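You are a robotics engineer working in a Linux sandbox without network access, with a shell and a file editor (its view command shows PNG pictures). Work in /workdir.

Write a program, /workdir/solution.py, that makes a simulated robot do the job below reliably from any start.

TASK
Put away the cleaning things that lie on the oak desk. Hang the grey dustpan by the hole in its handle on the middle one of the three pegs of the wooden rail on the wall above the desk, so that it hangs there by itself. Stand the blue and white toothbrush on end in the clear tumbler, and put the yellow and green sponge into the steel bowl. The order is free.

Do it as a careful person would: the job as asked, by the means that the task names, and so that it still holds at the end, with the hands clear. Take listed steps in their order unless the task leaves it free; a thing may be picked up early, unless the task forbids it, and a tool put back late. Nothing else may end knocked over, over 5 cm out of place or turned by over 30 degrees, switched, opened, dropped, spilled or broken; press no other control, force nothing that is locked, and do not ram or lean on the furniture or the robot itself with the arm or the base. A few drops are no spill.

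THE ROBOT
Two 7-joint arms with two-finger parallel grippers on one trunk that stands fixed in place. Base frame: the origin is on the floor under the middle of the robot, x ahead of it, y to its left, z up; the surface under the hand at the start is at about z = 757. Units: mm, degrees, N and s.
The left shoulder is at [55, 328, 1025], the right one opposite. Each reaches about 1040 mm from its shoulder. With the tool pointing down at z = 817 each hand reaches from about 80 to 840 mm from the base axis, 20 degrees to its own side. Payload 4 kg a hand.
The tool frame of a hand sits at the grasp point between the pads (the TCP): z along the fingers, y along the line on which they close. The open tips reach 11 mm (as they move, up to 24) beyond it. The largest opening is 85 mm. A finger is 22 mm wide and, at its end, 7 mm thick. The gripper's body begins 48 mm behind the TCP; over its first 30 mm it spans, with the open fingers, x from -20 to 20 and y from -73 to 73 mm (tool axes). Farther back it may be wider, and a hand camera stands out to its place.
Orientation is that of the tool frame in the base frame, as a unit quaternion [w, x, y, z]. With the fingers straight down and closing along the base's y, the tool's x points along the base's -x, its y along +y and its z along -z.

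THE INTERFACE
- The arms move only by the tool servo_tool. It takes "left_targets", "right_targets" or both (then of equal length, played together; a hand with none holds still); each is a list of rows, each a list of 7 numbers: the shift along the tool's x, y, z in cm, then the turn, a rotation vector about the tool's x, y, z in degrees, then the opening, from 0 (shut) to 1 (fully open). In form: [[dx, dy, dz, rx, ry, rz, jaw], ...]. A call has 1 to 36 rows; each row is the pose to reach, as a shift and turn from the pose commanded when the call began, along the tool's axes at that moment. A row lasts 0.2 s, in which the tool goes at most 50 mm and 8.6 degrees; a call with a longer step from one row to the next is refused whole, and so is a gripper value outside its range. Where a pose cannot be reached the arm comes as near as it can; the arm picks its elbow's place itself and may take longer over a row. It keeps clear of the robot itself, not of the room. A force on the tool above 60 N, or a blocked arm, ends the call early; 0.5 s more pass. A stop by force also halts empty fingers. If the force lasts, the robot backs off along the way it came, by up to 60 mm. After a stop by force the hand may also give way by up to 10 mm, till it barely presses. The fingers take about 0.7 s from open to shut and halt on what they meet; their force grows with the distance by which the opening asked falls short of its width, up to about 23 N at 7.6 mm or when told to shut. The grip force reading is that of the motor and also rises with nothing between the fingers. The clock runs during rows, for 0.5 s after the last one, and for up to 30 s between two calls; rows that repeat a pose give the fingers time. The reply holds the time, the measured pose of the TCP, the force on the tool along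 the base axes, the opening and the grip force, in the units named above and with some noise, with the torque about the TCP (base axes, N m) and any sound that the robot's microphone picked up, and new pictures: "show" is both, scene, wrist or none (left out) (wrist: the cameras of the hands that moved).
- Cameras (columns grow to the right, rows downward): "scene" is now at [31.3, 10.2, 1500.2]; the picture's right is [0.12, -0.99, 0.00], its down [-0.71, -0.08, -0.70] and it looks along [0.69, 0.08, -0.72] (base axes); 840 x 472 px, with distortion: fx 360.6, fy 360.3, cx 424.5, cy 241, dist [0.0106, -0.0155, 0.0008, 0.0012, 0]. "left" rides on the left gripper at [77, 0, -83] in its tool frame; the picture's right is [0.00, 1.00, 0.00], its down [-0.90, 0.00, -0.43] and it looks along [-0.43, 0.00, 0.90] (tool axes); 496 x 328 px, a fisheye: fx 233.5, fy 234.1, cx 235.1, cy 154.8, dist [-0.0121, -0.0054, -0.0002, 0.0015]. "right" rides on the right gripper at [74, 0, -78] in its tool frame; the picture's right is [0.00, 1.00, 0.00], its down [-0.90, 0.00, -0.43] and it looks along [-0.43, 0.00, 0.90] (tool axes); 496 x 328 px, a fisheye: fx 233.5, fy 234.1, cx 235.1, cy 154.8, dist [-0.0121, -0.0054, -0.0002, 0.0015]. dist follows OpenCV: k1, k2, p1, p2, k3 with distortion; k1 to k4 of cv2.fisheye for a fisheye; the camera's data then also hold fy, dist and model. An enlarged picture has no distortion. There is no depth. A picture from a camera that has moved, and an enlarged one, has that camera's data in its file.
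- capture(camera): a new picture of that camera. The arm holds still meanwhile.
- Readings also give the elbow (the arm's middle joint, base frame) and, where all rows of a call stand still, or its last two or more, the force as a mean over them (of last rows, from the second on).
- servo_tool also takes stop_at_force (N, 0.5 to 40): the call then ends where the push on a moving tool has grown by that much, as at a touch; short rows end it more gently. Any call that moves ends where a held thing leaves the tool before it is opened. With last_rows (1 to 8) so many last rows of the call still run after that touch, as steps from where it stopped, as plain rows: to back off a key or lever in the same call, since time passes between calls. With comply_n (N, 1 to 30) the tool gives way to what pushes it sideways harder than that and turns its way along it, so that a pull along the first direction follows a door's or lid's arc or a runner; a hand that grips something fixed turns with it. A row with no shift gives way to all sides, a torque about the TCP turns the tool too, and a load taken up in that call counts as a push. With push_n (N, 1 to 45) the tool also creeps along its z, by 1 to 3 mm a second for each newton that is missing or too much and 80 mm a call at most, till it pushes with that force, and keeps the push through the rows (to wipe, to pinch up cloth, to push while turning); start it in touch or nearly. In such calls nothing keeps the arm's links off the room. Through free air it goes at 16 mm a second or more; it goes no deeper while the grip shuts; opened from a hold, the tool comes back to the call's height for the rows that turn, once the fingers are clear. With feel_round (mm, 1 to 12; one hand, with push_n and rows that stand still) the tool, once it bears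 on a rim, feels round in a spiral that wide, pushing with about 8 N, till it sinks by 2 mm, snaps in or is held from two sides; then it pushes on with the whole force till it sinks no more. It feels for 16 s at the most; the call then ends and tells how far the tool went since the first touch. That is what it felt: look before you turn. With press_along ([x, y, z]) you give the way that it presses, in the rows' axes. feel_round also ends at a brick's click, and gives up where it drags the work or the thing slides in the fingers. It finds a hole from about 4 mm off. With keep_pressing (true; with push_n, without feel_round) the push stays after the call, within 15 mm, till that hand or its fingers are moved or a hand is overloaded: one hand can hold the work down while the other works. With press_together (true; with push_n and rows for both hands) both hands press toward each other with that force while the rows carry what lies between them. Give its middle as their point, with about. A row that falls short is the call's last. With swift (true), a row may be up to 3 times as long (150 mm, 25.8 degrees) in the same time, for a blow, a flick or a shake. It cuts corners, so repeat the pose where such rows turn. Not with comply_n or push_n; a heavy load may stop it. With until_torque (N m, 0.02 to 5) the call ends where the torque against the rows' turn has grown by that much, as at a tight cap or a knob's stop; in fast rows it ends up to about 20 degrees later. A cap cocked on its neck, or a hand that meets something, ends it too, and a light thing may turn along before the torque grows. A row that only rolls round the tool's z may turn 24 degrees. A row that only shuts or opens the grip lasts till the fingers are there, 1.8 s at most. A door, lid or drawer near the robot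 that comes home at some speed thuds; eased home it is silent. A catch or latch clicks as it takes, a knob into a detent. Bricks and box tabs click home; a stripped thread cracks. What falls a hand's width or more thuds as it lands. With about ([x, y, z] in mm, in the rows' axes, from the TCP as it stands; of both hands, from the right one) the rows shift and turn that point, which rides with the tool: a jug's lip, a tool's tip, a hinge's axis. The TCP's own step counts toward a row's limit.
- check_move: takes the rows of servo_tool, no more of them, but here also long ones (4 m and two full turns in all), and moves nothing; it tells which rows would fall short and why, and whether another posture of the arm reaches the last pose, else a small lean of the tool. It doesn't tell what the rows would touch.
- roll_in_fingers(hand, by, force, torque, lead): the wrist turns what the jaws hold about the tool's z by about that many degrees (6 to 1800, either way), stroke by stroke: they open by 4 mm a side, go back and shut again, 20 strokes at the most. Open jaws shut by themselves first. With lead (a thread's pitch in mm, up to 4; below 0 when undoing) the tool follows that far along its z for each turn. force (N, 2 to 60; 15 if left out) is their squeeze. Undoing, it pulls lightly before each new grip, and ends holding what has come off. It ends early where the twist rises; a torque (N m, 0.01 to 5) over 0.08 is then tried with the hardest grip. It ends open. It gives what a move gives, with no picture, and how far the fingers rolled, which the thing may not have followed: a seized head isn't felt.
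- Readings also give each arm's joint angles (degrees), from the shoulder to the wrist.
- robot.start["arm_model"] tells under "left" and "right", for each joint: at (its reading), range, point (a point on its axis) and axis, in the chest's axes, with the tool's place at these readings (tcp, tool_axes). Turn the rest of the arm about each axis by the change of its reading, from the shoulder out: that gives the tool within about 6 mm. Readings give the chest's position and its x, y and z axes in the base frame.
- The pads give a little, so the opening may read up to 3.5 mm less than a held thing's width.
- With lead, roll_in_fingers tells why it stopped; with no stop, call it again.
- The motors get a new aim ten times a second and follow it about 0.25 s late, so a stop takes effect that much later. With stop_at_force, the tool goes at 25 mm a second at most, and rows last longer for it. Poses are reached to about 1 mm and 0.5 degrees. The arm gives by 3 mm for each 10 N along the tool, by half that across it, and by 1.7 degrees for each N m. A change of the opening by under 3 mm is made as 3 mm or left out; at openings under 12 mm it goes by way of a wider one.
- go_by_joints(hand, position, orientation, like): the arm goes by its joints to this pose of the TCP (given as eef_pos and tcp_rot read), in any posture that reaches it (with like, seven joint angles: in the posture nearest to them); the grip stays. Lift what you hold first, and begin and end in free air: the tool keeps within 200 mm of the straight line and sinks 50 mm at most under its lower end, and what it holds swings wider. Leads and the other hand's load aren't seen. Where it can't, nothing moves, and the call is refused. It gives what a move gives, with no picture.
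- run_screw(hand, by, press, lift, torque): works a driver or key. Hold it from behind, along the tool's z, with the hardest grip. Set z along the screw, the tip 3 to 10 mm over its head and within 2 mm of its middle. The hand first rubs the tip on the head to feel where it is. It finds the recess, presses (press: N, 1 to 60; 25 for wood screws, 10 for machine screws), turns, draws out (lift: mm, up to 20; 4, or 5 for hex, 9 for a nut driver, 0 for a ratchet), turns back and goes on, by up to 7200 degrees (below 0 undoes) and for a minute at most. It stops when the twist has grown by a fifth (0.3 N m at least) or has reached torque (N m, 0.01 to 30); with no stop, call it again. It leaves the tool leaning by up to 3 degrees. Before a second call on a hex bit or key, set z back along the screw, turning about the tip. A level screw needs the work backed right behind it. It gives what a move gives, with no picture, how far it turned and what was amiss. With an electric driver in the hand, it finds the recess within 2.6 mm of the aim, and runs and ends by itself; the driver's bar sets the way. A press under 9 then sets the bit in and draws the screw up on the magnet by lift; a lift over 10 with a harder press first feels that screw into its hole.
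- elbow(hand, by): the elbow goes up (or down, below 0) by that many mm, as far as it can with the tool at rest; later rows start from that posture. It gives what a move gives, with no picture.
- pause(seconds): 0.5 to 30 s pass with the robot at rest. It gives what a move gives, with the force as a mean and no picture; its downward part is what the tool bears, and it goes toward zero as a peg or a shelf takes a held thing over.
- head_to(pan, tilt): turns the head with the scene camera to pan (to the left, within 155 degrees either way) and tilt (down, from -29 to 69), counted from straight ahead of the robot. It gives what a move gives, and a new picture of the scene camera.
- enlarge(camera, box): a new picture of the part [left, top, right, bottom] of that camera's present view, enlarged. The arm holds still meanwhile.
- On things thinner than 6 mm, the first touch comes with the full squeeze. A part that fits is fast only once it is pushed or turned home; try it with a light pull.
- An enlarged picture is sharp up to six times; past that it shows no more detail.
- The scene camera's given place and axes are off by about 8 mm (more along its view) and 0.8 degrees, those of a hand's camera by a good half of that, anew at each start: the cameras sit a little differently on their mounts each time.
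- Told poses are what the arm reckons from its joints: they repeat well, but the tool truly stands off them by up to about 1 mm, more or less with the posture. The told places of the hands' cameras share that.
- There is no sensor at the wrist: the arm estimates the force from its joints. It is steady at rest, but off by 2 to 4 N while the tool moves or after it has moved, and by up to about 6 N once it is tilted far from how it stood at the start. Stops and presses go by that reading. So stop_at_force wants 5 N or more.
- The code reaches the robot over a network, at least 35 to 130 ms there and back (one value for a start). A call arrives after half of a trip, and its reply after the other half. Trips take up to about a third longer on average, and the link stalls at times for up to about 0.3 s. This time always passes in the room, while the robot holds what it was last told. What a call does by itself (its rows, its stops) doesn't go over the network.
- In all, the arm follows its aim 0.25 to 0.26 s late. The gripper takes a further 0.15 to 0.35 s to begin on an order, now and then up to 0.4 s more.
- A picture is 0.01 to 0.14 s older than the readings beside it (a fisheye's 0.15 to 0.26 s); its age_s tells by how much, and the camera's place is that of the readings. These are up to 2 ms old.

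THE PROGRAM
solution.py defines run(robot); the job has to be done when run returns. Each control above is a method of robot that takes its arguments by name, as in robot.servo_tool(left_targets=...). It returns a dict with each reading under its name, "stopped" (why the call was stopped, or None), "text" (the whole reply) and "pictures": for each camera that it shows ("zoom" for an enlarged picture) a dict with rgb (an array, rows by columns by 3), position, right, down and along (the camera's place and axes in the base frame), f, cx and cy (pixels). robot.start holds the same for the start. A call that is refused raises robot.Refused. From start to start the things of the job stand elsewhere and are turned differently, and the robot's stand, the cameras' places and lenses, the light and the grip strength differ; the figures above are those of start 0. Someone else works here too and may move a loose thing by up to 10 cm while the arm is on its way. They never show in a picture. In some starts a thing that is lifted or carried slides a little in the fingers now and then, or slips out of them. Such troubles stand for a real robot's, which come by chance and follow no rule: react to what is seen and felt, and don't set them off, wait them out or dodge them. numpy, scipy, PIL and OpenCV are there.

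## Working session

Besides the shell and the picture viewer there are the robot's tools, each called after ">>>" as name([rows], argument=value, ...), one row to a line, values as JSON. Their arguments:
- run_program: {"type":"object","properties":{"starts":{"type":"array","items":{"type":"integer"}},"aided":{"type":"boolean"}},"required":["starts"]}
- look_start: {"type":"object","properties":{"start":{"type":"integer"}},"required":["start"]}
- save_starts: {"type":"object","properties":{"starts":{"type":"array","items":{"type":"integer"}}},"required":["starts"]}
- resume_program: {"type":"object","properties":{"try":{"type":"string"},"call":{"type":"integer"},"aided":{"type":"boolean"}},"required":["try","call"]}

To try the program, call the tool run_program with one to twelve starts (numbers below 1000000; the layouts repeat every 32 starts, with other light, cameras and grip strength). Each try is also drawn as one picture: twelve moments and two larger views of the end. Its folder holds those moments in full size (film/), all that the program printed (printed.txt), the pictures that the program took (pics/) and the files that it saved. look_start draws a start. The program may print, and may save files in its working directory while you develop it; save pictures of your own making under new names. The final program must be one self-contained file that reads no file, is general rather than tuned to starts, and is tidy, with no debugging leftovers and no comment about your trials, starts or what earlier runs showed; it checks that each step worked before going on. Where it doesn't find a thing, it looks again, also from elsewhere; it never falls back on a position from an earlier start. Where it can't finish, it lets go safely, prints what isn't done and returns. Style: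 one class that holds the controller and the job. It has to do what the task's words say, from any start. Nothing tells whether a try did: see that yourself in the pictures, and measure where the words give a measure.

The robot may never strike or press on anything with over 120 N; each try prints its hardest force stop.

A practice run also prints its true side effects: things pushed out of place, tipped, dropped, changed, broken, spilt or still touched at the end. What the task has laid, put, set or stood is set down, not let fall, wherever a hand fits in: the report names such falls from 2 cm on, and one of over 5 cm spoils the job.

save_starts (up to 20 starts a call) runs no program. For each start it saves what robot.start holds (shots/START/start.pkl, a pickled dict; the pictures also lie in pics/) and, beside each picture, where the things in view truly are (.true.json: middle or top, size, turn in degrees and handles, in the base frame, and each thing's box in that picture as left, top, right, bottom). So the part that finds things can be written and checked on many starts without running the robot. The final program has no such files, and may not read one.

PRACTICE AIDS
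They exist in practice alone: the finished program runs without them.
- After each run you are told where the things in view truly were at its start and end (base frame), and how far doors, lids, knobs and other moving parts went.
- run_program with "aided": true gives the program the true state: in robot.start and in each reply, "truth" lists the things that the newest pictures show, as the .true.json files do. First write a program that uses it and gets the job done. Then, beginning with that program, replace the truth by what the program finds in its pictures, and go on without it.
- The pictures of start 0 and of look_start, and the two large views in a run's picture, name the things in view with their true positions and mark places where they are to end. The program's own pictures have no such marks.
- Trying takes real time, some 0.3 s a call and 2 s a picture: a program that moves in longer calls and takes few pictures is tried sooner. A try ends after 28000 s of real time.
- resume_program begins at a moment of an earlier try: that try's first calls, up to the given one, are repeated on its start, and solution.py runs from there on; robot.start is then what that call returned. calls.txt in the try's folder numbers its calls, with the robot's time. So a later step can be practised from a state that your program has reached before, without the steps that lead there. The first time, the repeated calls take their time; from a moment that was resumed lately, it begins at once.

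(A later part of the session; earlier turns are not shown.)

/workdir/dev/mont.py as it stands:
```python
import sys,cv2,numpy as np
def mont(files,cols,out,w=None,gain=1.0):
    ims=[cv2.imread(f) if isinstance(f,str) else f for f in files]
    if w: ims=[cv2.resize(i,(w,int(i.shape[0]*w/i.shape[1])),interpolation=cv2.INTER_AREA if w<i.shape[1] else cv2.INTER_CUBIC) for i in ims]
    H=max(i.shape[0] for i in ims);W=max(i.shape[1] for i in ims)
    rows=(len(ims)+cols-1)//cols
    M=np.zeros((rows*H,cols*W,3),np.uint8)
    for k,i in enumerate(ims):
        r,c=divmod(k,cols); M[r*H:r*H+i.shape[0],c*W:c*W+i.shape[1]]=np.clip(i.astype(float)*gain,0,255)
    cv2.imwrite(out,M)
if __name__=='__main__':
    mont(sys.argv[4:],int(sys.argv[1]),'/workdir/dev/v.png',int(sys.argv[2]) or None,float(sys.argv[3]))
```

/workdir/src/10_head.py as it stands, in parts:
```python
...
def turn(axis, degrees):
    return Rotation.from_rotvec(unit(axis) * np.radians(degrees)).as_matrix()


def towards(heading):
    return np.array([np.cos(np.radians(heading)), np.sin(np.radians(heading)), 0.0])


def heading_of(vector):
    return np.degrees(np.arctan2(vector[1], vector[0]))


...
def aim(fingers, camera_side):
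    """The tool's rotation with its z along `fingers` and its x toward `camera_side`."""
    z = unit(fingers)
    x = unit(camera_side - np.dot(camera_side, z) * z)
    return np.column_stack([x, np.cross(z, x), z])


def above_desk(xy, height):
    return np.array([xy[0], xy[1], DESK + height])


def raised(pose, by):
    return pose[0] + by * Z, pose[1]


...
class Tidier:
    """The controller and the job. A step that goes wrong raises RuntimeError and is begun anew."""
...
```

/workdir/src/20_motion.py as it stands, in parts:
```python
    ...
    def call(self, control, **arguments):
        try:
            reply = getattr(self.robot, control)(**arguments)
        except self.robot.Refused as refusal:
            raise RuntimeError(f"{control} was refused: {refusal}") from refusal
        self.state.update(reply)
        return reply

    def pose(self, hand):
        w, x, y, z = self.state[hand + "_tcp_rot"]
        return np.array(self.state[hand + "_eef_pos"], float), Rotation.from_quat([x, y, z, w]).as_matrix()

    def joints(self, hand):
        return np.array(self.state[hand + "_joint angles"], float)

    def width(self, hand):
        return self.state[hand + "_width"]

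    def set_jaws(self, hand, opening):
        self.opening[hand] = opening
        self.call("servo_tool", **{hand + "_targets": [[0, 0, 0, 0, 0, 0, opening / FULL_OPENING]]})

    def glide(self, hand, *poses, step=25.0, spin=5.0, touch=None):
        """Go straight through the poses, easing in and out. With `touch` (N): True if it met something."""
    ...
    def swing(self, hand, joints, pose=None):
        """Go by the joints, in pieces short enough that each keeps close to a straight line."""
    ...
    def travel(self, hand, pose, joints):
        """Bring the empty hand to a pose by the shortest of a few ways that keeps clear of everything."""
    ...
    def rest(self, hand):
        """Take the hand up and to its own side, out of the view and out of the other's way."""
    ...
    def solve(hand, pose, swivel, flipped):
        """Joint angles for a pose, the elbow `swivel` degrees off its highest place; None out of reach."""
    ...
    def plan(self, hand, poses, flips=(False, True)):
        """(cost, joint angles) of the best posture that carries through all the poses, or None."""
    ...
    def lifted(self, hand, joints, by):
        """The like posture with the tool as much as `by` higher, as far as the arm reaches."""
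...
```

View /workdir/start0/pics/000_scene.png

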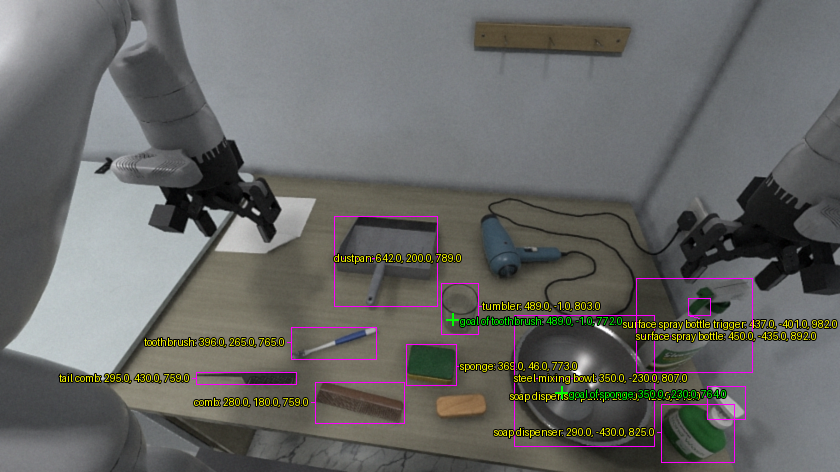

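```bash
cd /workdir; cat runs/008_start2/printed.txt | cut -c1-330; ls runs/008_start2/pics runs/008_start2; cat dev/t2.py; cat runs/007_start7/printed.txt | cut -c1-300
```

```text
 t 2.2 [ 399.8 -309.9 1130.1] q [  68.    5.   72.   89.   -5.   89. -146.] w 85.1 0.0 F [1.3, -0.7, 0.4] None
 t 5.4 [ 400.   469.8 1130. ] q [-68.  14. -60.  82.  13.  91.  99.] w 85.1 0.0 F [-1.4, -1.0, -1.1] None
(np.float64(141.76279913910594), array([[ -3.9,  21. ,   0. , 126.6,  -0. ,  32.4, 109.9],
       [ -3.9,  30.3,  -0. , 129.8,   0. ,  19.9, 109.9]]))
hover t 9.3 [378.2 350.8 843.2] q [ -4.  21.  -1. 127.   1.  32. 109.] w 85.1 0.0 F [-2.7, 0.0, 0.8] None
(np.float64(20.12453074670092), array([[ -3.9,  21. ,   0. , 126.6,  -0. ,  32.4, 109.9],
       [ -3.9,  30.3,  -0. , 129.8,   0. ,  19.9, 109.9]]))
hover t 12.1 [378.2 350.7 843.1] q [ -4.  21.  -1. 127.   1.  32. 109.] w 29.9 0.0 F [-2.6, 0.1, 0.8] None
True
touch t 16.8 [378.4 350.5 779.8] q [ -4.  31.  -1. 130.   2.  19. 108.] w 29.9 0.1 F [-1.2, -0.5, 2.2] stopped in row 5 (left hand): the force on the tool changed by as much as was asked; the commanded pose now lies on the row's line, as far along as the tool got
up t 18.1 [378.6 350.7 783.7] q [ -5.  30.  -1. 130.   2.  20. 108.] w 29.9 0.0 F [-1.8, -1.0, -0.8] None
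grip t 19.6 [378.5 350.8 783.6] q [ -6.  30.  -2. 130.   2.  20. 109.] w 10.8 44.9 F [-1.1, -1.1, -1.5] None
{'name': 'toothbrush', 'centre': [384.0, 370.0, 766.0], 'size': [190.0, 15.0, 17.0], 'yaw': -105.0, 'tilt': 2, 'foot_top_z': [757.0, 774.0], 'handles': [[394.0, 406.0, 761.0]]}
Traceback (most recent call last):
  File "solution.py", line 322, in run
    j.glide(h,raised(g,200)); say(h,'lift'); cap(h); print(T('toothbrush'))
    ~~~~~~~^^^^^^^^^^^^^^^^^
  File "solution.py", line 134, in glide
    raise RuntimeError(stopped)
RuntimeError: stopped in row 10 (left hand): the held thing left the tool; the commanded pose is now the measured one
runs/008_start2:
calls.txt
film
film.png
pics
printed.txt
solution.py

runs/008_start2/pics:
000_left.json
000_left.png
000_right.json
000_right.png
000_scene.json
000_scene.png
004_scene.json
004_scene.png
006_left.json
006_left.png
007_zoom.json
007_zoom.png
008_zoom.json
008_zoom.png
011_left.json
011_left.png
013_left.json
013_left.png
015_left.json
015_left.png
018_left.json
018_left.png
021_left.json
021_left.png
def run(robot):
    d=Dev(robot); A=Arm(robot.start,'right'); h='right'
    def go(p,R,q0):
        q,e=A.ik(np.array(p,float),R,q0); print('ik',q,e); d.joints(h,p,R,q); d.say(h,'go')
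    def T(): 
        t=d.truth('dustpan'); p,R=d.pose(h); print('   ',t['centre'],t['tilt'],t['foot_top_z'],'handle in tool',R.T@(t['handles'][0]-p)); return t
    t=T(); c=np.array(t['centre'])
    go([c[0]-82,c[1],930],down(180),[40,40,0,60,0,70,140])
    d.move(h,[c[0]-82,c[1],860],jaw=0.6); d.cap(h); t=T(); c=np.array(t['centre'])
    d.move(h,[c[0]-82,c[1],860],down(180+t['yaw'])); d.move(h,[c[0]-82,c[1],805],stop_at_force=8); d.say(h)
    d.grip(h,0); d.say(h,'grip'); d.cap(h); T()
    p0,R0=d.pose(h)
    def P(f): return (np.array([p0[0],p0[1],757+122*np.sin(np.radians(f))+(p0[2]-757)*np.cos(np.radians(f))+min(3,f/3)]),rot([1,0,0],f)@R0)
    d.follow(h,[P(f) for f in np.arange(2,41,2)]); d.say(h,'roll'); d.cap(h); T()
    d.follow(h,[P(f) for f in np.arange(42,81,2)]); d.say(h,'roll'); d.cap(h); d.cap('scene'); T()
    d.move(h,[p0[0],p0[1],1100],v=20); d.say(h,'lift'); d.call('pause',seconds=3); d.cap(h); T()
    R1=frame([0,np.cos(.2),-np.sin(.2)],[0,0,1])
    d.move(h,[p0[0]+30,p0[1],1150],R1,w=4); d.say(h,'hang'); d.cap(h); d.cap('scene'); T()
    for yaw in (60,30,0):
        d.move(h,[p0[0]+30+(90-yaw)*1.5,p0[1]-(90-yaw)*3,1150],rot([0,0,1],yaw-90)@R1,w=4); d.say(h,'yaw'); 
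    d.cap(h); d.cap('scene'); T()
    p,R=d.pose(h)
    for g in (10,20,25,30,35,40,45):
        d.move(h,p,rot([0,1,0],g)@R,w=3);d.call('pause',seconds=2); d.say(h,'pitch %d'%(g+11)); d.cap(h); T()
    [642.0, 100.0, 789.0] 0 [757.0, 821.0] handle in tool [-149.3  436.1  322.4]
ik [ 40.6  55.3   0.   39.1  -0.   85.5 139.4] 3.6760381807064374e-13
go t 4.3 [560.1 100.1 929.8] x [-1.0, -0.0, -0.0] z [0.0, 0.0, -1.0] q [ 40.  55.  -2.  39.   1.  86. 139.] w 85.0 0.1 F [0.0, -0.8, 2.2] [0.25, 0.03, 0.03] None
    [681.0, 37.0, 789.0] 0 [757.0, 821.0] handle in tool [ -1.6 -60.6  55.2]
 t 9.8 [598.2  36.8 804.7] x [-1.0, 0.02, -0.0] z [-0.0, -0.0, -1.0] q [ 33.  60.  -3.  54.   3.  67. 143.] w 51.1 0.1 F [-1.5, -0.3, 3.2] [0.06, -0.21, 0.02] None
grip t 11.7 [598.2  36.8 805.3] x [-1.0, 0.02, -0.0] z [0.0, -0.0, -1.0] q [ 33.  60.  -3.  54.   3.  67. 143.] w 21.4 19.6 F [-2.0, -0.6, 4.7] [0.03, -0.12, 0.03] None
    [681.0, 36.0, 789.0] 0 [757.0, 821.0] handle in tool [36.2  0.6 -0.8]
roll t 16.4 [599.7  36.5 876.3] x [-1.0, 0.02, 0.01] z [0.01, 0.64, -0.76] q [ -3.  55. -40.  78. -10.  40. 167.] w 21.4 19.7 F [-1.3, -2.1, 2.2] [-0.37, -0.02, -0.36] None
    [682.0, 46.0, 862.0] 40 [757.0, 968.0] handle in tool [35.7  0.  -0.4]
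roll t 20.0 [599.8  36.1 899.4] x [-1.0, -0.0, -0.0] z [-0.0, 0.91, -0.41] q [-24.  81. -75.  84.  12.  32. 168.] w 21.8 19.8 F [-2.2, -3.3, -2.3] [-0.27, 0.35, -0.17] stopped in row 15 (right hand): the arm was blocked (upper arm on something outside); the commanded pose is now the measured one
    [682.0, 51.0, 889.0] 65 [763.0, 1015.0] handle in tool [35.8 -2.2  0.9]
lift t 23.1 [ 596.4   35.7 1100. ] x [-1.0, -0.0, -0.01] z [0.0, 0.91, -0.41] q [-24.  66. -86.  76.  14.  46. 150.] w 21.8 20.1 F [-0.8, -2.8, 1.2] [-0.4, 0.41, -0.18] None
    [679.0, 51.0, 1093.0] 66 [968.0, 1218.0] handle in tool [36.5  0.7  0.2]
hang t 32.0 [ 628.4   36.6 1149.8] x [-0.01, 0.2, 0.98] z [-0.0, 0.98, -0.2] q [-22.  62. -74.  70. -19.  48.  85.] w 21.8 20.0 F [-1.8, -0.7, 1.5] [-0.7, 0.2, -0.24] None
    [628.0, 37.0, 1066.0] 79 [891.0, 1240.0] handle in tool [35.8 -0.2 -0.7]
yaw t 34.5 [ 672.5  -53.5 1149.8] x [0.1, 0.17, 0.98] z [0.49, 0.85, -0.2] q [-39.  56. -81.  95. -26.  10.  85.] w 21.8 19.5 F [0.1, -0.8, 1.8] [-0.51, 0.45, 0.02] None
yaw t 36.9 [ 718.2 -143.3 1150.3] x [0.17, 0.1, 0.98] z [0.85, 0.49, -0.2] q [-42.  52. -84. 107. -32. -27.  80.] w 21.4 19.6 F [0.9, -0.1, 1.1] [-0.4, 0.54, 0.06] None
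yaw t 39.2 [ 762.6 -232.8 1150.1] x [0.2, 0.0, 0.98] z [0.98, -0.0, -0.2] q [-30.  47. -75. 104. -42. -59.  73.] w 21.4 19.4 F [3.0, 3.3, 4.1] [-0.16, 0.98, -0.18] None
    [763.0, -232.0, 1066.0] 79 [891.0, 1240.0] handle in tool [35.5  0.2 -0.7]
pitch 21 t 43.6 [ 763.4 -233.4 1149.8] x [0.36, 0.0, 0.93] z [0.93, 0.0, -0.36] q [-31.  43. -76.  97. -63. -51.  88.] w 21.4 20.0 F [4.9, 2.9, 3.1] [-0.29, 0.78, -0.28] None
    [749.0, -233.0, 1066.0] 69 [895.0, 1238.0] handle in tool [35.5 -0.3 -0.4]
pitch 31 t 47.7 [ 762.2 -232.8 1150.4] x [0.52, -0.0, 0.85] z [0.85, -0.01, -0.52] q [-29.  42. -77.  87. -84. -53. 107.] w 21.4 19.5 F [4.5, 3.1, 1.4] [-0.36, 0.57, -0.14] None
    [734.0, -232.0, 1071.0] 59 [907.0, 1234.0] handle in tool [35.4 -0.9 -0.7]
pitch 36 t 51.5 [ 762.9 -232.8 1149.9] x [0.59, 0.0, 0.8] z [0.8, -0.0, -0.59] q [-27.  43. -78.  81. -92. -57. 117.] w 21.4 20.2 F [4.1, 1.6, 0.4] [-0.19, 0.56, 0.01] None
    [728.0, -232.0, 1073.0] 54 [916.0, 1230.0] handle in tool [35.9 -0.7 -0.3]
pitch 41 t 55.2 [ 762.5 -232.8 1150.5] x [0.67, 0.0, 0.75] z [0.75, 0.0, -0.67] q [-25.  44. -79.  74. -99. -62. 125.] w 21.4 20.1 F [3.4, 1.3, 1.4] [-0.19, 0.59, 0.01] None
    [721.0, -232.0, 1077.0] 49 [927.0, 1228.0] handle in tool [36.2 -0.8 -0.7]
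pitch 46 t 58.9 [ 762.8 -232.9 1149.8] x [0.72, 0.0, 0.69] z [0.69, -0.0, -0.72] q [ -22.   46.  -80.   68. -103.  -67.  131.] w 21.4 20.3 F [1.8, -0.8, 1.5] [0.14, 0.42, 0.18] None
    [715.0, -233.0, 1080.0] 44 [937.0, 1222.0] handle in tool [35.6  0.1 -0.7]
pitch 51 t 62.8 [ 762.5 -232.6 1150.5] x [0.78, 0.0, 0.62] z [0.62, -0.0, -0.78] q [ -19.   47.  -80.   59. -107.  -74.  138.] w 21.4 20.6 F [0.4, -1.0, 0.9] [0.1, 0.25, 0.21] None
    [709.0, -232.0, 1085.0] 39 [952.0, 1218.0] handle in tool [35.5 -0.5 -0.5]
pitch 56 t 66.6 [ 762.6 -232.5 1150.5] x [0.84, 0.01, 0.55] z [0.55, -0.0, -0.84] q [ -15.   49.  -79.   50. -109.  -81.  144.] w 21.4 19.7 F [1.5, 0.4, 0.8] [-0.01, 0.38, -0.13] None
    [704.0, -232.0, 1089.0] 35 [964.0, 1213.0] handle in tool [35.  -0.3 -1.5]
```

```bash
cd /workdir; python3 dev/mont.py 2 740 1.3 runs/008_start2/pics/011_left.png runs/008_start2/pics/015_left.png runs/008_start2/pics/018_left.png runs/008_start2/pics/021_left.png; cat runs/008_start2/calls.txt | cut -c1-200
```

```text
1 2.2 s go_by_joints
2 5.4 s go_by_joints
3 5.5 s capture
4 9.3 s go_by_joints
5 9.4 s capture
6 9.6 s enlarge
7 9.7 s enlarge
8 11.1 s servo_tool
9 11.3 s capture
10 12.1 s go_by_joints
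11 12.2 s capture
12 13.1 s servo_tool
13 13.2 s capture
14 16.8 s servo_tool
15 16.9 s capture
16 18.1 s servo_tool
17 19.6 s servo_tool
18 19.7 s capture
19 22.3 s servo_tool
```

View /workdir/dev/v.png

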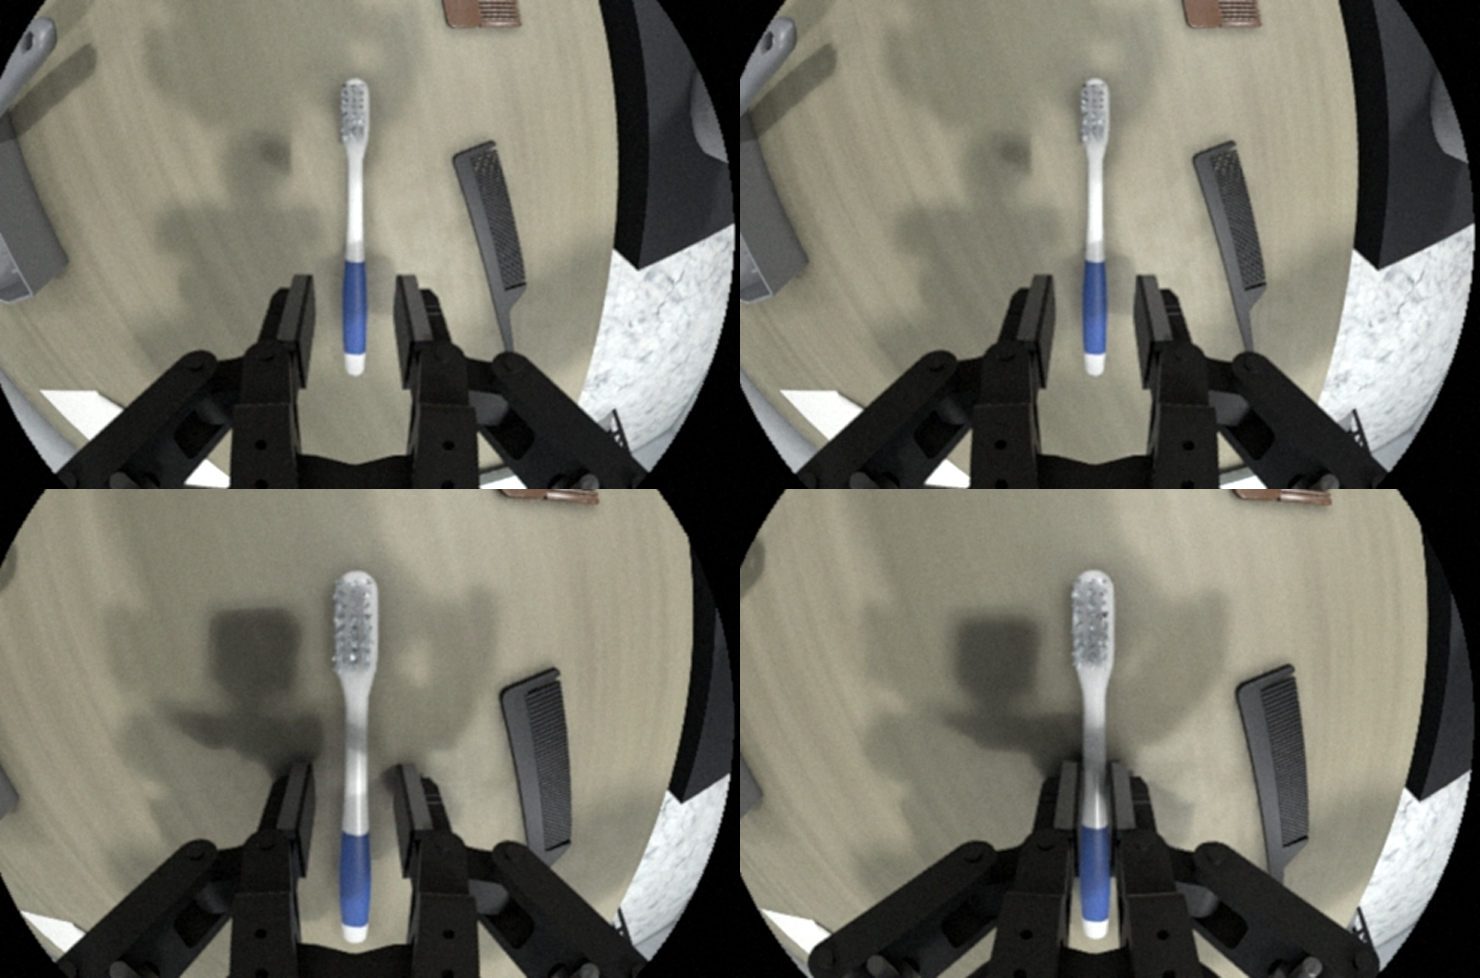

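```bash
cd /workdir; cat > dev/t3.py <<'EOF'
def run(robot):
    j=Tidier(robot)
    np.set_printoptions(precision=1,suppress=True,linewidth=170)
    def T(n):
        for t in j.state['truth']:
            if t['name']==n: return t
    def S(n):
        t=T(n); print('   ',None if t is None else [t.get(k) for k in ('centre','yaw','tilt','foot_top_z')])
    def say(h,tag=''):
        p,R=j.pose(h); print(tag,'t',j.state['time_s'],p,'q',np.round(j.joints(h)),'w',j.width(h),j.state[h+'_grasp_force'],'F',j.state[h+'_wrist_force'],(j.state['stopped'] or '')[:60])
    cap=lambda c: j.call('capture',camera=c)
    j.rest('right'); j.rest('left'); j.call('head_to',pan=5,tilt=52)
    h='left'
    for attempt in range(3):
      try:
        j.set_jaws(h,85)
        for rep in range(2):
            t=T('toothbrush'); b=towards(t['yaw']); c=np.array(t['centre'])
            g=(above_desk(c+b*20,26),aim(-Z,b)); hov=raised(g,60)
            pl=j.plan(h,[hov,g])
            j.travel(h,hov,pl[1][0]); v=cap(h)
        j.set_jaws(h,22)
        j.glide(h,raised(g,-8),touch=8); say(h,'touch')
        j.glide(h,raised(j.pose(h),1.8)); j.set_jaws(h,0); say(h,'grip'); cap(h); S('toothbrush')
        j.glide(h,raised(g,30),step=10); cap(h); S('toothbrush')
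        j.glide(h,raised(g,200),step=15); say(h,'lift'); cap(h); S('toothbrush')
        cap('scene'); tu=np.array(T('tumbler')['centre'])
        R=aim([0,-np.cos(.3),-np.sin(.3)],Z); foot=np.array([-115,0,20.])
        def at(f): return (f-R@foot,R)
        top=at(above_desk(tu+[0,0,0],115)); bot=at(above_desk(tu+[0,12,0],0))
        pl=j.plan(h,[top,bot])
        j.swing(h,pl[1][0],top); say(h,'over'); cap(h); cap('scene'); S('toothbrush')
        j.glide(h,at(above_desk(tu+[0,0,0],80)))
        print(j.glide(h,bot,touch=5)); say(h,'bottom'); cap(h); cap('scene'); S('toothbrush')
        break
      except RuntimeError as e:
        print('!!',e); say(h); cap('scene'); S('toothbrush')
    j.set_jaws(h,35); cap(h); S('toothbrush')
    p,R=j.pose(h); j.glide(h,(p-60*R[:,2]+20*Z,R)); cap(h); j.rest(h); cap('scene'); S('toothbrush')
    h='right'
    for rep in range(2):
        t=T('sponge'); c=np.array(t['centre']); k=np.array(t['corners'])[:,:2]; e=max((k[1]-k[0],k[2]-k[1]),key=np.linalg.norm)
        opts=[]
        for a in (0,180):
            g=(above_desk(c,24),aim(-Z,towards(heading_of(e)+a))); pl=j.plan(h,[raised(g,70),g])
            if pl: opts.append((pl[0],g,pl[1]))
        _,g,q=min(opts,key=lambda o:o[0]); j.travel(h,raised(g,170),j.lifted(h,q[0],100)); j.glide(h,raised(g,70)); cap(h)
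    print(j.glide(h,g,touch=8)); say(h,'down'); cap(h)
    for w in (55,50,45): j.set_jaws(h,w); say(h,'grip')
    cap(h); j.glide(h,raised(g,220)); say(h,'lift'); cap(h); S('sponge')
    cap('scene'); bo=np.array(T('steel mixing bowl')['centre']); o=(above_desk(bo,164),g[1])
    j.glide(h,raised(o,80),o); say(h,'bowl'); cap(h)
    print(j.glide(h,raised(o,-145),touch=6)); say(h,'down'); cap(h); S('sponge')
    j.set_jaws(h,75); j.glide(h,o); cap(h); S('sponge'); j.rest(h); cap('scene')
EOF
cat src/10_head.py src/20_motion.py dev/t3.py > solution.py
```

```text
(no output)
```

>>> run_program(starts=[2,6,1], aided=true)

```text
start 2: the program crashed; ended at 52 s after 35 calls; force stops 0; side effects: none; picture: runs/009_start2/film.png
truly, at the start (base frame, mm): dustpan middle [642.0, 200.0, 789.0], turned 0.0 degrees; middle peg top [932.0, -150.0, 1226.0], turned -90.0 degrees; toothbrush middle [384.0, 370.0, 765.0], turned -106.0 degrees; tumbler middle [397.0, -41.0, 803.0], turned -75.0 degrees; sponge middle [392.0, 125.0, 773.0]; steel mixing bowl middle [350.0, -230.0, 807.0], turned -90.0 degrees; surface spray bottle trigger middle [437.0, -401.0, 982.0], turned to -0.0 degrees (shut 0.0, open 20.0); surface spray bottle middle [450.0, -435.0, 892.0], turned -70.0 degrees; soap dispenser pump middle [299.0, -425.0, 915.0], slid to -0.0 (shut 0.0, open 13.0); tail comb middle [295.0, 430.0, 759.0], turned -82.0 degrees; hair dryer plug middle [750.0, -538.0, 897.0], turned -180.0 degrees; soap dispenser middle [290.0, -430.0, 825.0], turned -150.0 degrees; comb middle [280.0, 180.0, 759.0], turned -96.0 degrees
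truly, at the end (base frame, mm): dustpan middle [642.0, 200.0, 789.0], turned 0.0 degrees; middle peg top [932.0, -150.0, 1226.0], turned -90.0 degrees; toothbrush middle [773.0, 373.0, 765.0], turned -20.0 degrees; tumbler middle [397.0, -41.0, 803.0], turned -75.0 degrees; sponge middle [392.0, 125.0, 773.0]; steel mixing bowl middle [350.0, -230.0, 807.0], turned -90.0 degrees; surface spray bottle trigger middle [437.0, -401.0, 982.0], turned to -0.0 degrees (shut 0.0, open 20.0); soap dispenser pump middle [299.0, -425.0, 915.0], slid to -0.0 (shut 0.0, open 13.0); paper towel middle [751.0, 581.0, 758.0], its own corners [[624.0, 684.0, 757.0], [699.0, 534.0, 769.0], [876.0, 476.0, 757.0], [864.0, 696.0, 757.0]], 98% lying open; surface spray bottle middle [450.0, -435.0, 892.0], turned -70.0 degrees; soap dispenser middle [290.0, -430.0, 825.0], turned -150.0 degrees
truly, parts that move: surface spray bottle trigger turns from 0 (shut) to 20 (open) degrees: -0 at the start, -0 to -0 on the way, -0 at the end; soap dispenser pump slides from 0 (shut) to 13 (open) mm: -0 at the start, -0 to -0 on the way, -0 at the end
touch t 17.8 [378.6 350.6 780.4] q [ -4.  31.  -1. 130.   1.  20. 109.] w 22.1 0.1 F [-1.7, 0.9, 2.6] stopped in row 5 (left hand): the force on the tool changed 
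grip t 20.4 [378.9 350.6 782.3] q [ -4.  30.  -1. 130.   1.  20. 108.] w 10.8 44.8 F [-0.8, 1.3, -0.3] 
    [[384.0, 370.0, 765.0], -105.0, 1, [757.0, 774.0]]
    [[384.0, 369.0, 795.0], -105.0, 2, [787.0, 804.0]]
lift t 26.1 [378.9 351.3 983.2] q [ -7.   6.  -3. 112.   0.  62. 110.] w 10.8 44.9 F [-2.7, -1.0, -2.2] 
    [[384.0, 370.0, 966.0], -106.0, 1, [958.0, 975.0]]
!! stopped (left hand): the held thing left the tool; the commanded pose is now the measured one
 t 30.5 [601.1 316.2 959.7] q [-23.  21. -27. 115.  27.  11.  64.] w 0.0 33.1 F [-2.0, 1.0, 1.4] stopped (left hand): the held thing left the tool; the comma
    [[688.0, 385.0, 768.0], -27.0, 153, [747.0, 788.0]]
touch t 42.3 [707.6 378.4 779.4] q [-5. 61. -2. 55.  2. 64. 30.] w 22.1 0.7 F [-3.2, 0.8, 7.4] 
grip t 44.9 [708.  377.7 779.8] q [-5. 61. -2. 55.  2. 64. 30.] w 10.3 44.9 F [-1.8, 0.3, 5.1] 
    [[689.0, 389.0, 762.0], -25.0, 174, [748.0, 775.0]]
    [[688.0, 390.0, 792.0], -25.0, 174, [778.0, 806.0]]
!! stopped in row 12 (left hand): the held thing left the tool; the commanded pose is now the measured one
 t 49.9 [706.5 377.3 960.5] q [-5. 52. -2. 40.  1. 88. 30.] w 0.0 33.5 F [-0.1, -0.1, -3.4] stopped in row 12 (left hand): the held thing left the tool;
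    [[774.0, 375.0, 766.0], -20.0, 6, [756.0, 775.0]]
Traceback (most recent call last):
  File "solution.py", line 321, in run
    j.travel(h,hov,pl[1][0]); v=cap(h)
                   ~~^^^
TypeError: 'NoneType' object is not subscriptable

start 6: the program ran to its end; ended at 89 s after 57 calls; force stops 0; side effects: none; picture: runs/009_start6/film.png
truly, at the start (base frame, mm): dustpan middle [692.0, 200.0, 789.0], turned 0.0 degrees; middle peg top [982.0, -150.0, 1226.0], turned -90.0 degrees; toothbrush middle [450.0, 450.0, 765.0], turned -49.0 degrees; tumbler middle [501.0, -46.0, 803.0], turned 94.0 degrees; sponge middle [452.0, 152.0, 773.0]; steel mixing bowl middle [400.0, -230.0, 807.0], turned -90.0 degrees; surface spray bottle trigger middle [487.0, -401.0, 982.0], turned to -0.0 degrees (shut 0.0, open 20.0); soap dispenser pump middle [349.0, -425.0, 915.0], slid to -0.0 (shut 0.0, open 13.0); surface spray bottle middle [500.0, -435.0, 892.0], turned -70.0 degrees; soap dispenser middle [340.0, -430.0, 825.0], turned -150.0 degrees; tail comb middle [345.0, 430.0, 759.0], turned -82.0 degrees; comb middle [330.0, 180.0, 759.0], turned -96.0 degrees; hair dryer plug middle [800.0, -538.0, 897.0], turned -180.0 degrees; hair dryer switch middle [749.0, -185.0, 801.0], slid to -0.0 (shut 0.0, open 20.0)
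truly, at the end (base frame, mm): dustpan middle [692.0, 200.0, 789.0], turned 0.0 degrees; toothbrush middle [502.0, -71.0, 847.0], turned -85.0 degrees; tumbler middle [501.0, -46.0, 803.0], turned 94.0 degrees; sponge middle [401.0, -230.0, 777.0]; steel mixing bowl middle [400.0, -230.0, 807.0], turned -90.0 degrees; surface spray bottle trigger middle [487.0, -401.0, 982.0], turned to -0.0 degrees (shut 0.0, open 20.0); soap dispenser pump middle [349.0, -425.0, 915.0], slid to -0.0 (shut 0.0, open 13.0); surface spray bottle middle [500.0, -435.0, 892.0], turned -70.0 degrees; soap dispenser middle [340.0, -430.0, 825.0], turned -150.0 degrees; tail comb middle [345.0, 430.0, 759.0], turned -82.0 degrees
truly, parts that move: surface spray bottle trigger turns from 0 (shut) to 20 (open) degrees: -0 at the start, -0 to -0 on the way, -0 at the end; soap dispenser pump slides from 0 (shut) to 13 (open) mm: -0 at the start, -0 to -0 on the way, -0 at the end; hair dryer switch slides from 0 (shut) to 20 (open) mm: -0 at the start, -0 to -0 on the way, -0 at the end
touch t 23.8 [463.1 434.4 781.2] q [-16.  37.  -2. 112.   2.  31.  62.] w 21.7 0.0 F [-2.8, 1.0, 1.3] stopped in row 5 (left hand): the force on the tool changed 
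grip t 26.1 [463.2 434.6 782. ] q [-16.  37.  -2. 112.   2.  32.  62.] w 10.6 34.0 F [-2.2, 2.2, 0.1] 
    [[450.0, 450.0, 765.0], -49.0, 0, [757.0, 774.0]]
    [[450.0, 451.0, 797.0], -49.0, 0, [789.0, 806.0]]
lift t 31.3 [462.7 433.9 982.7] q [-17.  18.  -3.  97.   1.  65.  62.] w 10.6 33.1 F [-0.8, 0.0, 1.0] 
    [[449.0, 450.0, 966.0], -49.0, 0, [957.0, 975.0]]
over t 37.5 [501.7 -60.8 987.2] q [ 11.  41.  -1. 105. -90.  68. 145.] w 10.6 33.6 F [-1.6, 0.2, 2.6] 
    [[501.0, -71.0, 963.0], -91.0, 73, [870.0, 1056.0]]
True
bottom t 42.8 [499.8 -50.7 885.2] q [ 10.  54.  -2. 106. -93.  69. 159.] w 10.6 33.9 F [-0.6, 0.3, 1.7] stopped in row 6 (left hand): the force on the tool changed 
    [[500.0, -61.0, 861.0], -88.0, 72, [768.0, 954.0]]
    [[502.0, -71.0, 847.0], -85.0, 52, [767.0, 927.0]]
    [[502.0, -71.0, 847.0], -85.0, 52, [767.0, 927.0]]
False
down t 63.7 [452.3 152.  781.1] q [  51.   57.    1.   65.   -1.   58. -122.] w 85.1 0.1 F [-1.3, 1.4, 0.5] 
grip t 65.1 [452.7 152.2 781.8] q [  51.   57.    1.   64.   -1.   58. -122.] w 56.2 4.5 F [-1.2, 0.7, 2.1] 
grip t 66.0 [452.7 152.3 782.2] q [  51.   57.    1.   64.   -1.   59. -122.] w 51.7 5.8 F [-1.2, 0.7, 2.9] 
grip t 67.7 [452.7 152.5 782.9] q [  51.   57.    1.   64.   -1.   59. -122.] w 47.5 6.8 F [-1.2, 0.7, 3.0] 
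lift t 70.5 [451.9 151.8 998.7] q [  51.   47.    2.   44.   -2.   89. -122.] w 47.1 5.7 F [-1.9, 0.3, -3.7] 
    [[452.0, 152.0, 986.0], None, None, None]
bowl t 75.4 [ 400.1 -230.1  921.4] q [ 23.  15.   8. 114.  -3.  51. -86.] w 47.1 6.0 F [-1.7, -0.8, -0.8] 
True
down t 81.9 [ 400.8 -229.5  787.1] q [ 21.  32.   6. 123.  -7.  25. -82.] w 47.1 7.1 F [-1.5, -0.9, 1.1] stopped in row 8 (right hand): the force on the tool changed
    [[401.0, -229.0, 777.0], None, None, None]
    [[401.0, -230.0, 777.0], None, None, None]

start 1: the program ran to its end; ended at 91 s after 56 calls; force stops 0; side effects: none; picture: runs/009_start1/film.png
truly, at the start (base frame, mm): dustpan middle [692.0, 150.0, 789.0], turned 0.0 degrees; middle peg top [982.0, -200.0, 1226.0], turned -90.0 degrees; toothbrush middle [490.0, 394.0, 765.0], turned 56.0 degrees; tumbler middle [510.0, -97.0, 803.0], turned 10.0 degrees; sponge middle [420.0, 70.0, 773.0]; steel mixing bowl middle [400.0, -280.0, 807.0], turned -90.0 degrees; surface spray bottle trigger middle [487.0, -451.0, 982.0], turned to -0.0 degrees (shut 0.0, open 20.0); soap dispenser pump middle [349.0, -475.0, 915.0], slid to -0.0 (shut 0.0, open 13.0); surface spray bottle middle [500.0, -485.0, 892.0], turned -70.0 degrees; soap dispenser middle [340.0, -480.0, 825.0], turned -150.0 degrees; tail comb middle [345.0, 380.0, 759.0], turned -82.0 degrees; comb middle [330.0, 130.0, 759.0], turned -96.0 degrees; nail brush middle [340.0, -70.0, 774.0], turned -78.0 degrees
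truly, at the end (base frame, mm): dustpan middle [692.0, 150.0, 789.0], turned 0.0 degrees; toothbrush middle [508.0, -122.0, 847.0], turned -85.0 degrees; tumbler middle [510.0, -97.0, 803.0], turned 10.0 degrees; sponge middle [400.0, -280.0, 777.0]; steel mixing bowl middle [400.0, -280.0, 807.0], turned -90.0 degrees; surface spray bottle trigger middle [487.0, -451.0, 982.0], turned to -0.0 degrees (shut 0.0, open 20.0); soap dispenser pump middle [349.0, -475.0, 915.0], slid to -0.0 (shut 0.0, open 13.0); surface spray bottle middle [500.0, -485.0, 892.0], turned -70.0 degrees; soap dispenser middle [340.0, -480.0, 825.0], turned -150.0 degrees; tail comb middle [345.0, 380.0, 759.0], turned -82.0 degrees; nail brush middle [340.0, -70.0, 774.0], turned -78.0 degrees
truly, parts that move: surface spray bottle trigger turns from 0 (shut) to 20 (open) degrees: -0 at the start, -0 to -0 on the way, -0 at the end; soap dispenser pump slides from 0 (shut) to 13 (open) mm: -0 at the start, -0 to -0 on the way, -0 at the end; hair dryer switch slides from 0 (shut) to 20 (open) mm: -0 at the start, -0 to -0 on the way, -0 at the end
touch t 18.1 [500.1 411.  780.8] q [-10.  40.   1. 106.  -1.  35. -45.] w 22.0 0.0 F [-0.6, -0.3, 2.8] stopped in row 5 (left hand): the force on the tool changed 
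grip t 20.6 [500.7 411.  781.8] q [-10.  40.   1. 105.  -1.  35. -45.] w 10.8 37.6 F [-0.6, -1.4, 0.7] 
    [[490.0, 394.0, 766.0], 57.0, 1, [757.0, 774.0]]
    [[490.0, 394.0, 797.0], 57.0, 1, [788.0, 806.0]]
lift t 25.9 [501.6 411.5 983.6] q [ -9.  22.   2.  90.  -1.  67. -44.] w 10.8 38.0 F [-0.6, -2.1, 0.0] 
    [[490.0, 395.0, 967.0], 57.0, 1, [958.0, 976.0]]
over t 37.0 [ 510.1 -111.7  987.8] q [ 17.  43.  -2. 101. -94.  65. 142.] w 10.8 38.1 F [-1.1, 0.8, 1.1] 
    [[510.0, -122.0, 964.0], -86.0, 73, [871.0, 1057.0]]
True
bottom t 42.4 [ 509.5 -102.1  884.3] q [ 15.  55.  -3. 102. -98.  66. 156.] w 10.8 37.8 F [-0.5, -0.5, 1.5] stopped in row 6 (left hand): the force on the tool changed 
    [[509.0, -112.0, 861.0], -87.0, 72, [768.0, 954.0]]
    [[508.0, -122.0, 847.0], -85.0, 55, [766.0, 929.0]]
    [[508.0, -122.0, 847.0], -85.0, 55, [766.0, 929.0]]
False
down t 66.3 [420.6  70.5 781.7] q [47. 48. -2. 86.  2. 46. 41.] w 85.2 0.0 F [-1.5, 0.0, 1.2] 
grip t 67.7 [420.4  70.5 782.9] q [47. 48. -2. 86.  2. 46. 41.] w 55.2 4.7 F [-0.8, 1.2, 3.3] 
grip t 68.9 [420.3  70.6 783.4] q [47. 47. -2. 86.  2. 46. 41.] w 49.2 6.6 F [-0.7, 0.4, 4.6] 
grip t 70.7 [420.7  70.8 783.3] q [47. 48. -1. 86.  2. 46. 41.] w 46.0 7.9 F [-0.6, 2.2, 4.9] 
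lift t 73.5 [419.8  69.4 999.3] q [47. 33. -2. 69.  1. 77. 42.] w 45.6 7.0 F [-0.9, 0.9, 1.2] 
    [[420.0, 69.0, 986.0], None, None, None]
bowl t 78.3 [ 399.5 -280.3  921.1] q [ 14.  14.   7. 116.  -2.  51.  84.] w 45.6 6.7 F [0.1, 1.6, 0.8] 
True
down t 84.7 [ 400.  -279.   788.8] q [ 11.  31.   4. 125.  -4.  24.  86.] w 46.0 6.9 F [-0.6, -0.4, 1.6] stopped in row 8 (right hand): the force on the tool changed
    [[400.0, -280.0, 777.0], None, None, None]
    [[400.0, -280.0, 777.0], None, None, None]
```

```bash
cd /workdir; cat > dev/off.py <<'EOF'
import pickle,types,sys,glob,json,numpy as np,cv2
np.set_printoptions(precision=1,suppress=True,linewidth=190)
def module(parts=None):
    ns={}
    src=''.join(open(f).read() for f in (parts or sorted(glob.glob('/workdir/src/[0-8]*.py'))))
    exec(compile(src,'sol','exec'),ns); return types.SimpleNamespace(**ns)
def job(S,k=0):
    r=types.SimpleNamespace(start=pickle.load(open(f'/workdir/shots/{k}/start.pkl','rb')),Refused=Exception); return S.Tidier(r)
def load(path):
    c=json.load(open(path[:-4]+'.json'));c={k:(np.array(v) if isinstance(v,list) else v) for k,v in c.items()};c['rgb']=cv2.imread(path)[...,::-1].copy();return c
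EOF
cat > dev/a2.py <<'EOF'
from off import *
S=module(); j=job(S); X,Y,Z=np.eye(3)
def seq(g,hd,peg=np.array([898,-150,1224.])):
    b=S.towards(hd); R0=S.aim(-Z,-b); P=[(S.above_desk(g,108),R0)]
    for f in (0,15,30,45,60):
        P.append((S.above_desk(g,122*np.sin(np.radians(f))+48*np.cos(np.radians(f))),S.turn(b,f)@R0))
    P.append((S.above_desk(g,230),S.turn(b,70)@R0))
    H=lambda yaw,p: S.aim(S.towards(yaw)*np.cos(np.radians(p))-Z*np.sin(np.radians(p)),Z)
    P.append((S.above_desk(g,330),H(hd+80,15)))
    P.append((np.array([700,g[1]-40,1170.]),H(45,10)))
    R=H(0,7)
    for s in (-90,32): P.append((peg+R@np.array([-75,0,s]),R))
    return P
if __name__=='__main__':
  for hd in (-20,0,20):
    print('heading',hd)
    for gx in (420,460,500,540,580,620):
        row=[]
        for gy in (50,100,150,200,250):
            P=seq((gx,gy),hd); pl=j.plan('right',P[:7],flips=(True,)); pu=j.plan('right',P[:7],flips=(False,))
            row.append(('F' if pl else '-')+('U' if pu else '-'))
        print(gx,row)
  for sw in (0,-15,15,-28):
    print(sw); print(np.array([j.solve('right',p,sw,True) for p in seq((500,170),0)]))
EOF
cd dev; python3 a2.py
```

```text
heading -20
420 ['F-', 'F-', 'F-', 'F-', 'F-']
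460 ['F-', 'F-', 'F-', 'F-', 'F-']
500 ['F-', 'F-', 'F-', 'F-', '--']
540 ['F-', 'F-', 'F-', 'F-', '--']
580 ['F-', 'F-', 'F-', '--', '--']
620 ['F-', 'F-', '--', '--', '--']
heading 0
420 ['F-', 'F-', 'F-', 'F-', 'F-']
460 ['F-', 'F-', 'F-', 'F-', 'F-']
500 ['F-', 'F-', 'F-', 'F-', '--']
540 ['F-', 'F-', 'F-', 'F-', '--']
580 ['F-', 'F-', 'F-', '--', '--']
620 ['F-', 'F-', '--', '--', '--']
heading 20
420 ['F-', 'F-', 'F-', 'F-', 'F-']
460 ['F-', 'F-', 'F-', 'F-', 'F-']
500 ['F-', 'F-', 'F-', 'F-', '--']
540 ['F-', 'F-', 'F-', 'F-', '--']
580 ['F-', 'F-', 'F-', '--', '--']
620 ['F-', 'F-', '--', '--', '--']
0
[[  48.6   58.5   -0.    44.4 -180.   -77.1  -48.6]
 [  48.6   61.7    0.    48.7  180.   -69.6  -48.6]
 [  43.6   52.     0.    66.6  166.2  -51.8  -35.9]
 [  38.    46.6    0.    79.8  142.5  -40.4  -11.8]
 [  32.5   45.6   -0.    89.7  110.9  -39.7   21.7]
 [  27.7   49.2   -0.    96.2   86.5  -50.2   49.1]
 [  25.3   42.7   -0.    97.5   84.   -58.7   47.3]
 [  27.8   30.6   -0.   103.8   73.3  -52.8  -45.1]
 [  29.8   31.4    0.    89.3   37.5  -25.1  -32.1]
 [  22.5   30.9    0.    95.8  -40.1  -36.1   31.4]
 [  17.9   45.3   -0.    70.7  -45.1  -25.5   39.9]]
-15
[[ 54.2  59.2  17.1  44.4 165.  -77.9 -42. ]
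 [ 54.5  62.5  16.8  48.7 164.2 -70.5 -41.2]
 [ 52.3  53.1  18.6  66.6 148.1 -55.4 -25.2]
 [ 49.   48.   20.   79.8 124.5 -48.3  -1.1]
 [ 44.7  47.2  20.5  89.7  98.8 -51.3  26. ]
 [ 39.8  50.8  19.5  96.2  79.4 -62.7  47.2]
 [ 38.9  44.5  21.5  97.5  77.  -71.2  45. ]
 [ 46.2  32.9  26.9 103.8  68.9 -65.4 -50.1]
 [ 46.1  33.4  25.8  89.3  44.7 -33.  -50.7]
 [ 39.8  33.   26.4  95.8 -32.2 -28.6  12.3]
 [ 28.   46.6  20.1  70.7 -38.3 -18.9  20.4]]
15
[[  43.    59.2  -17.1   44.4 -165.   -77.9  -55.2]
 [  42.7   62.5  -16.8   48.7 -164.2  -70.5  -56. ]
 [  34.9   53.1  -18.6   66.6 -174.6  -51.1  -47.9]
 [  27.1   48.   -20.    79.8  165.5  -35.5  -27.8]
 [  20.3   47.2  -20.5   89.7  128.6  -29.2   11.2]
 [  15.6   50.8  -19.5   96.2   94.8  -37.6   48.9]
 [  11.8   44.5  -21.5   97.5   91.6  -45.9   47.9]
 [   9.4   32.9  -26.9  103.8   77.   -40.   -40.4]
 [  13.6   33.4  -25.8   89.3   20.5  -19.1   -4.1]
 [   5.2   33.   -26.4   95.8  -43.1  -44.5   45.9]
 [   7.8   46.6  -20.1   70.7  -46.3  -32.6   54.1]]
-28
[[ 58.6  61.   31.6  44.4 152.3 -80.  -36.7]
 [ 59.2  64.4  31.1  48.7 150.9 -72.9 -35.2]
 [ 59.   55.8  34.   66.6 134.  -60.5 -17.8]
 [ 57.2  51.3  36.2  79.8 112.1 -56.7   4.6]
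 [ 53.7  50.9  36.8  89.7  90.4 -61.6  26.9]
 [ 48.9  54.5  35.2  96.2  73.4 -73.3  44.5]
 [ 48.7  48.6  38.3  97.5  70.9 -81.8  41.9]
 [ 58.   38.1  46.4 103.8  64.4 -76.  -54.9]
 [ 56.9  37.9  45.1  89.3  46.6 -40.4 -62.8]
 [ 51.1  37.9  45.8  95.8 -19.1 -23.8 -10. ]
 [ 35.6  49.6  36.5  70.7 -23.2 -14.4  -5.5]]
```

```bash
cd /workdir; ls runs/009_start6/pics | grep png | tr '\n' ' '; d=runs/009_start6/pics; python3 dev/mont.py 3 620 1.3 $(ls $d/*.png | sed -n '9,20p')
```

```text
000_left.png 000_right.png 000_scene.png 004_scene.png 008_left.png 010_left.png 016_left.png 018_left.png 021_left.png 022_scene.png 026_left.png 027_scene.png 031_left.png 032_scene.png 034_left.png 036_left.png 039_scene.png 043_right.png 046_right.png 049_right.png 053_right.png 056_right.png 057_scene.png 059_right.png 062_right.png 065_right.png 069_scene.png 
```

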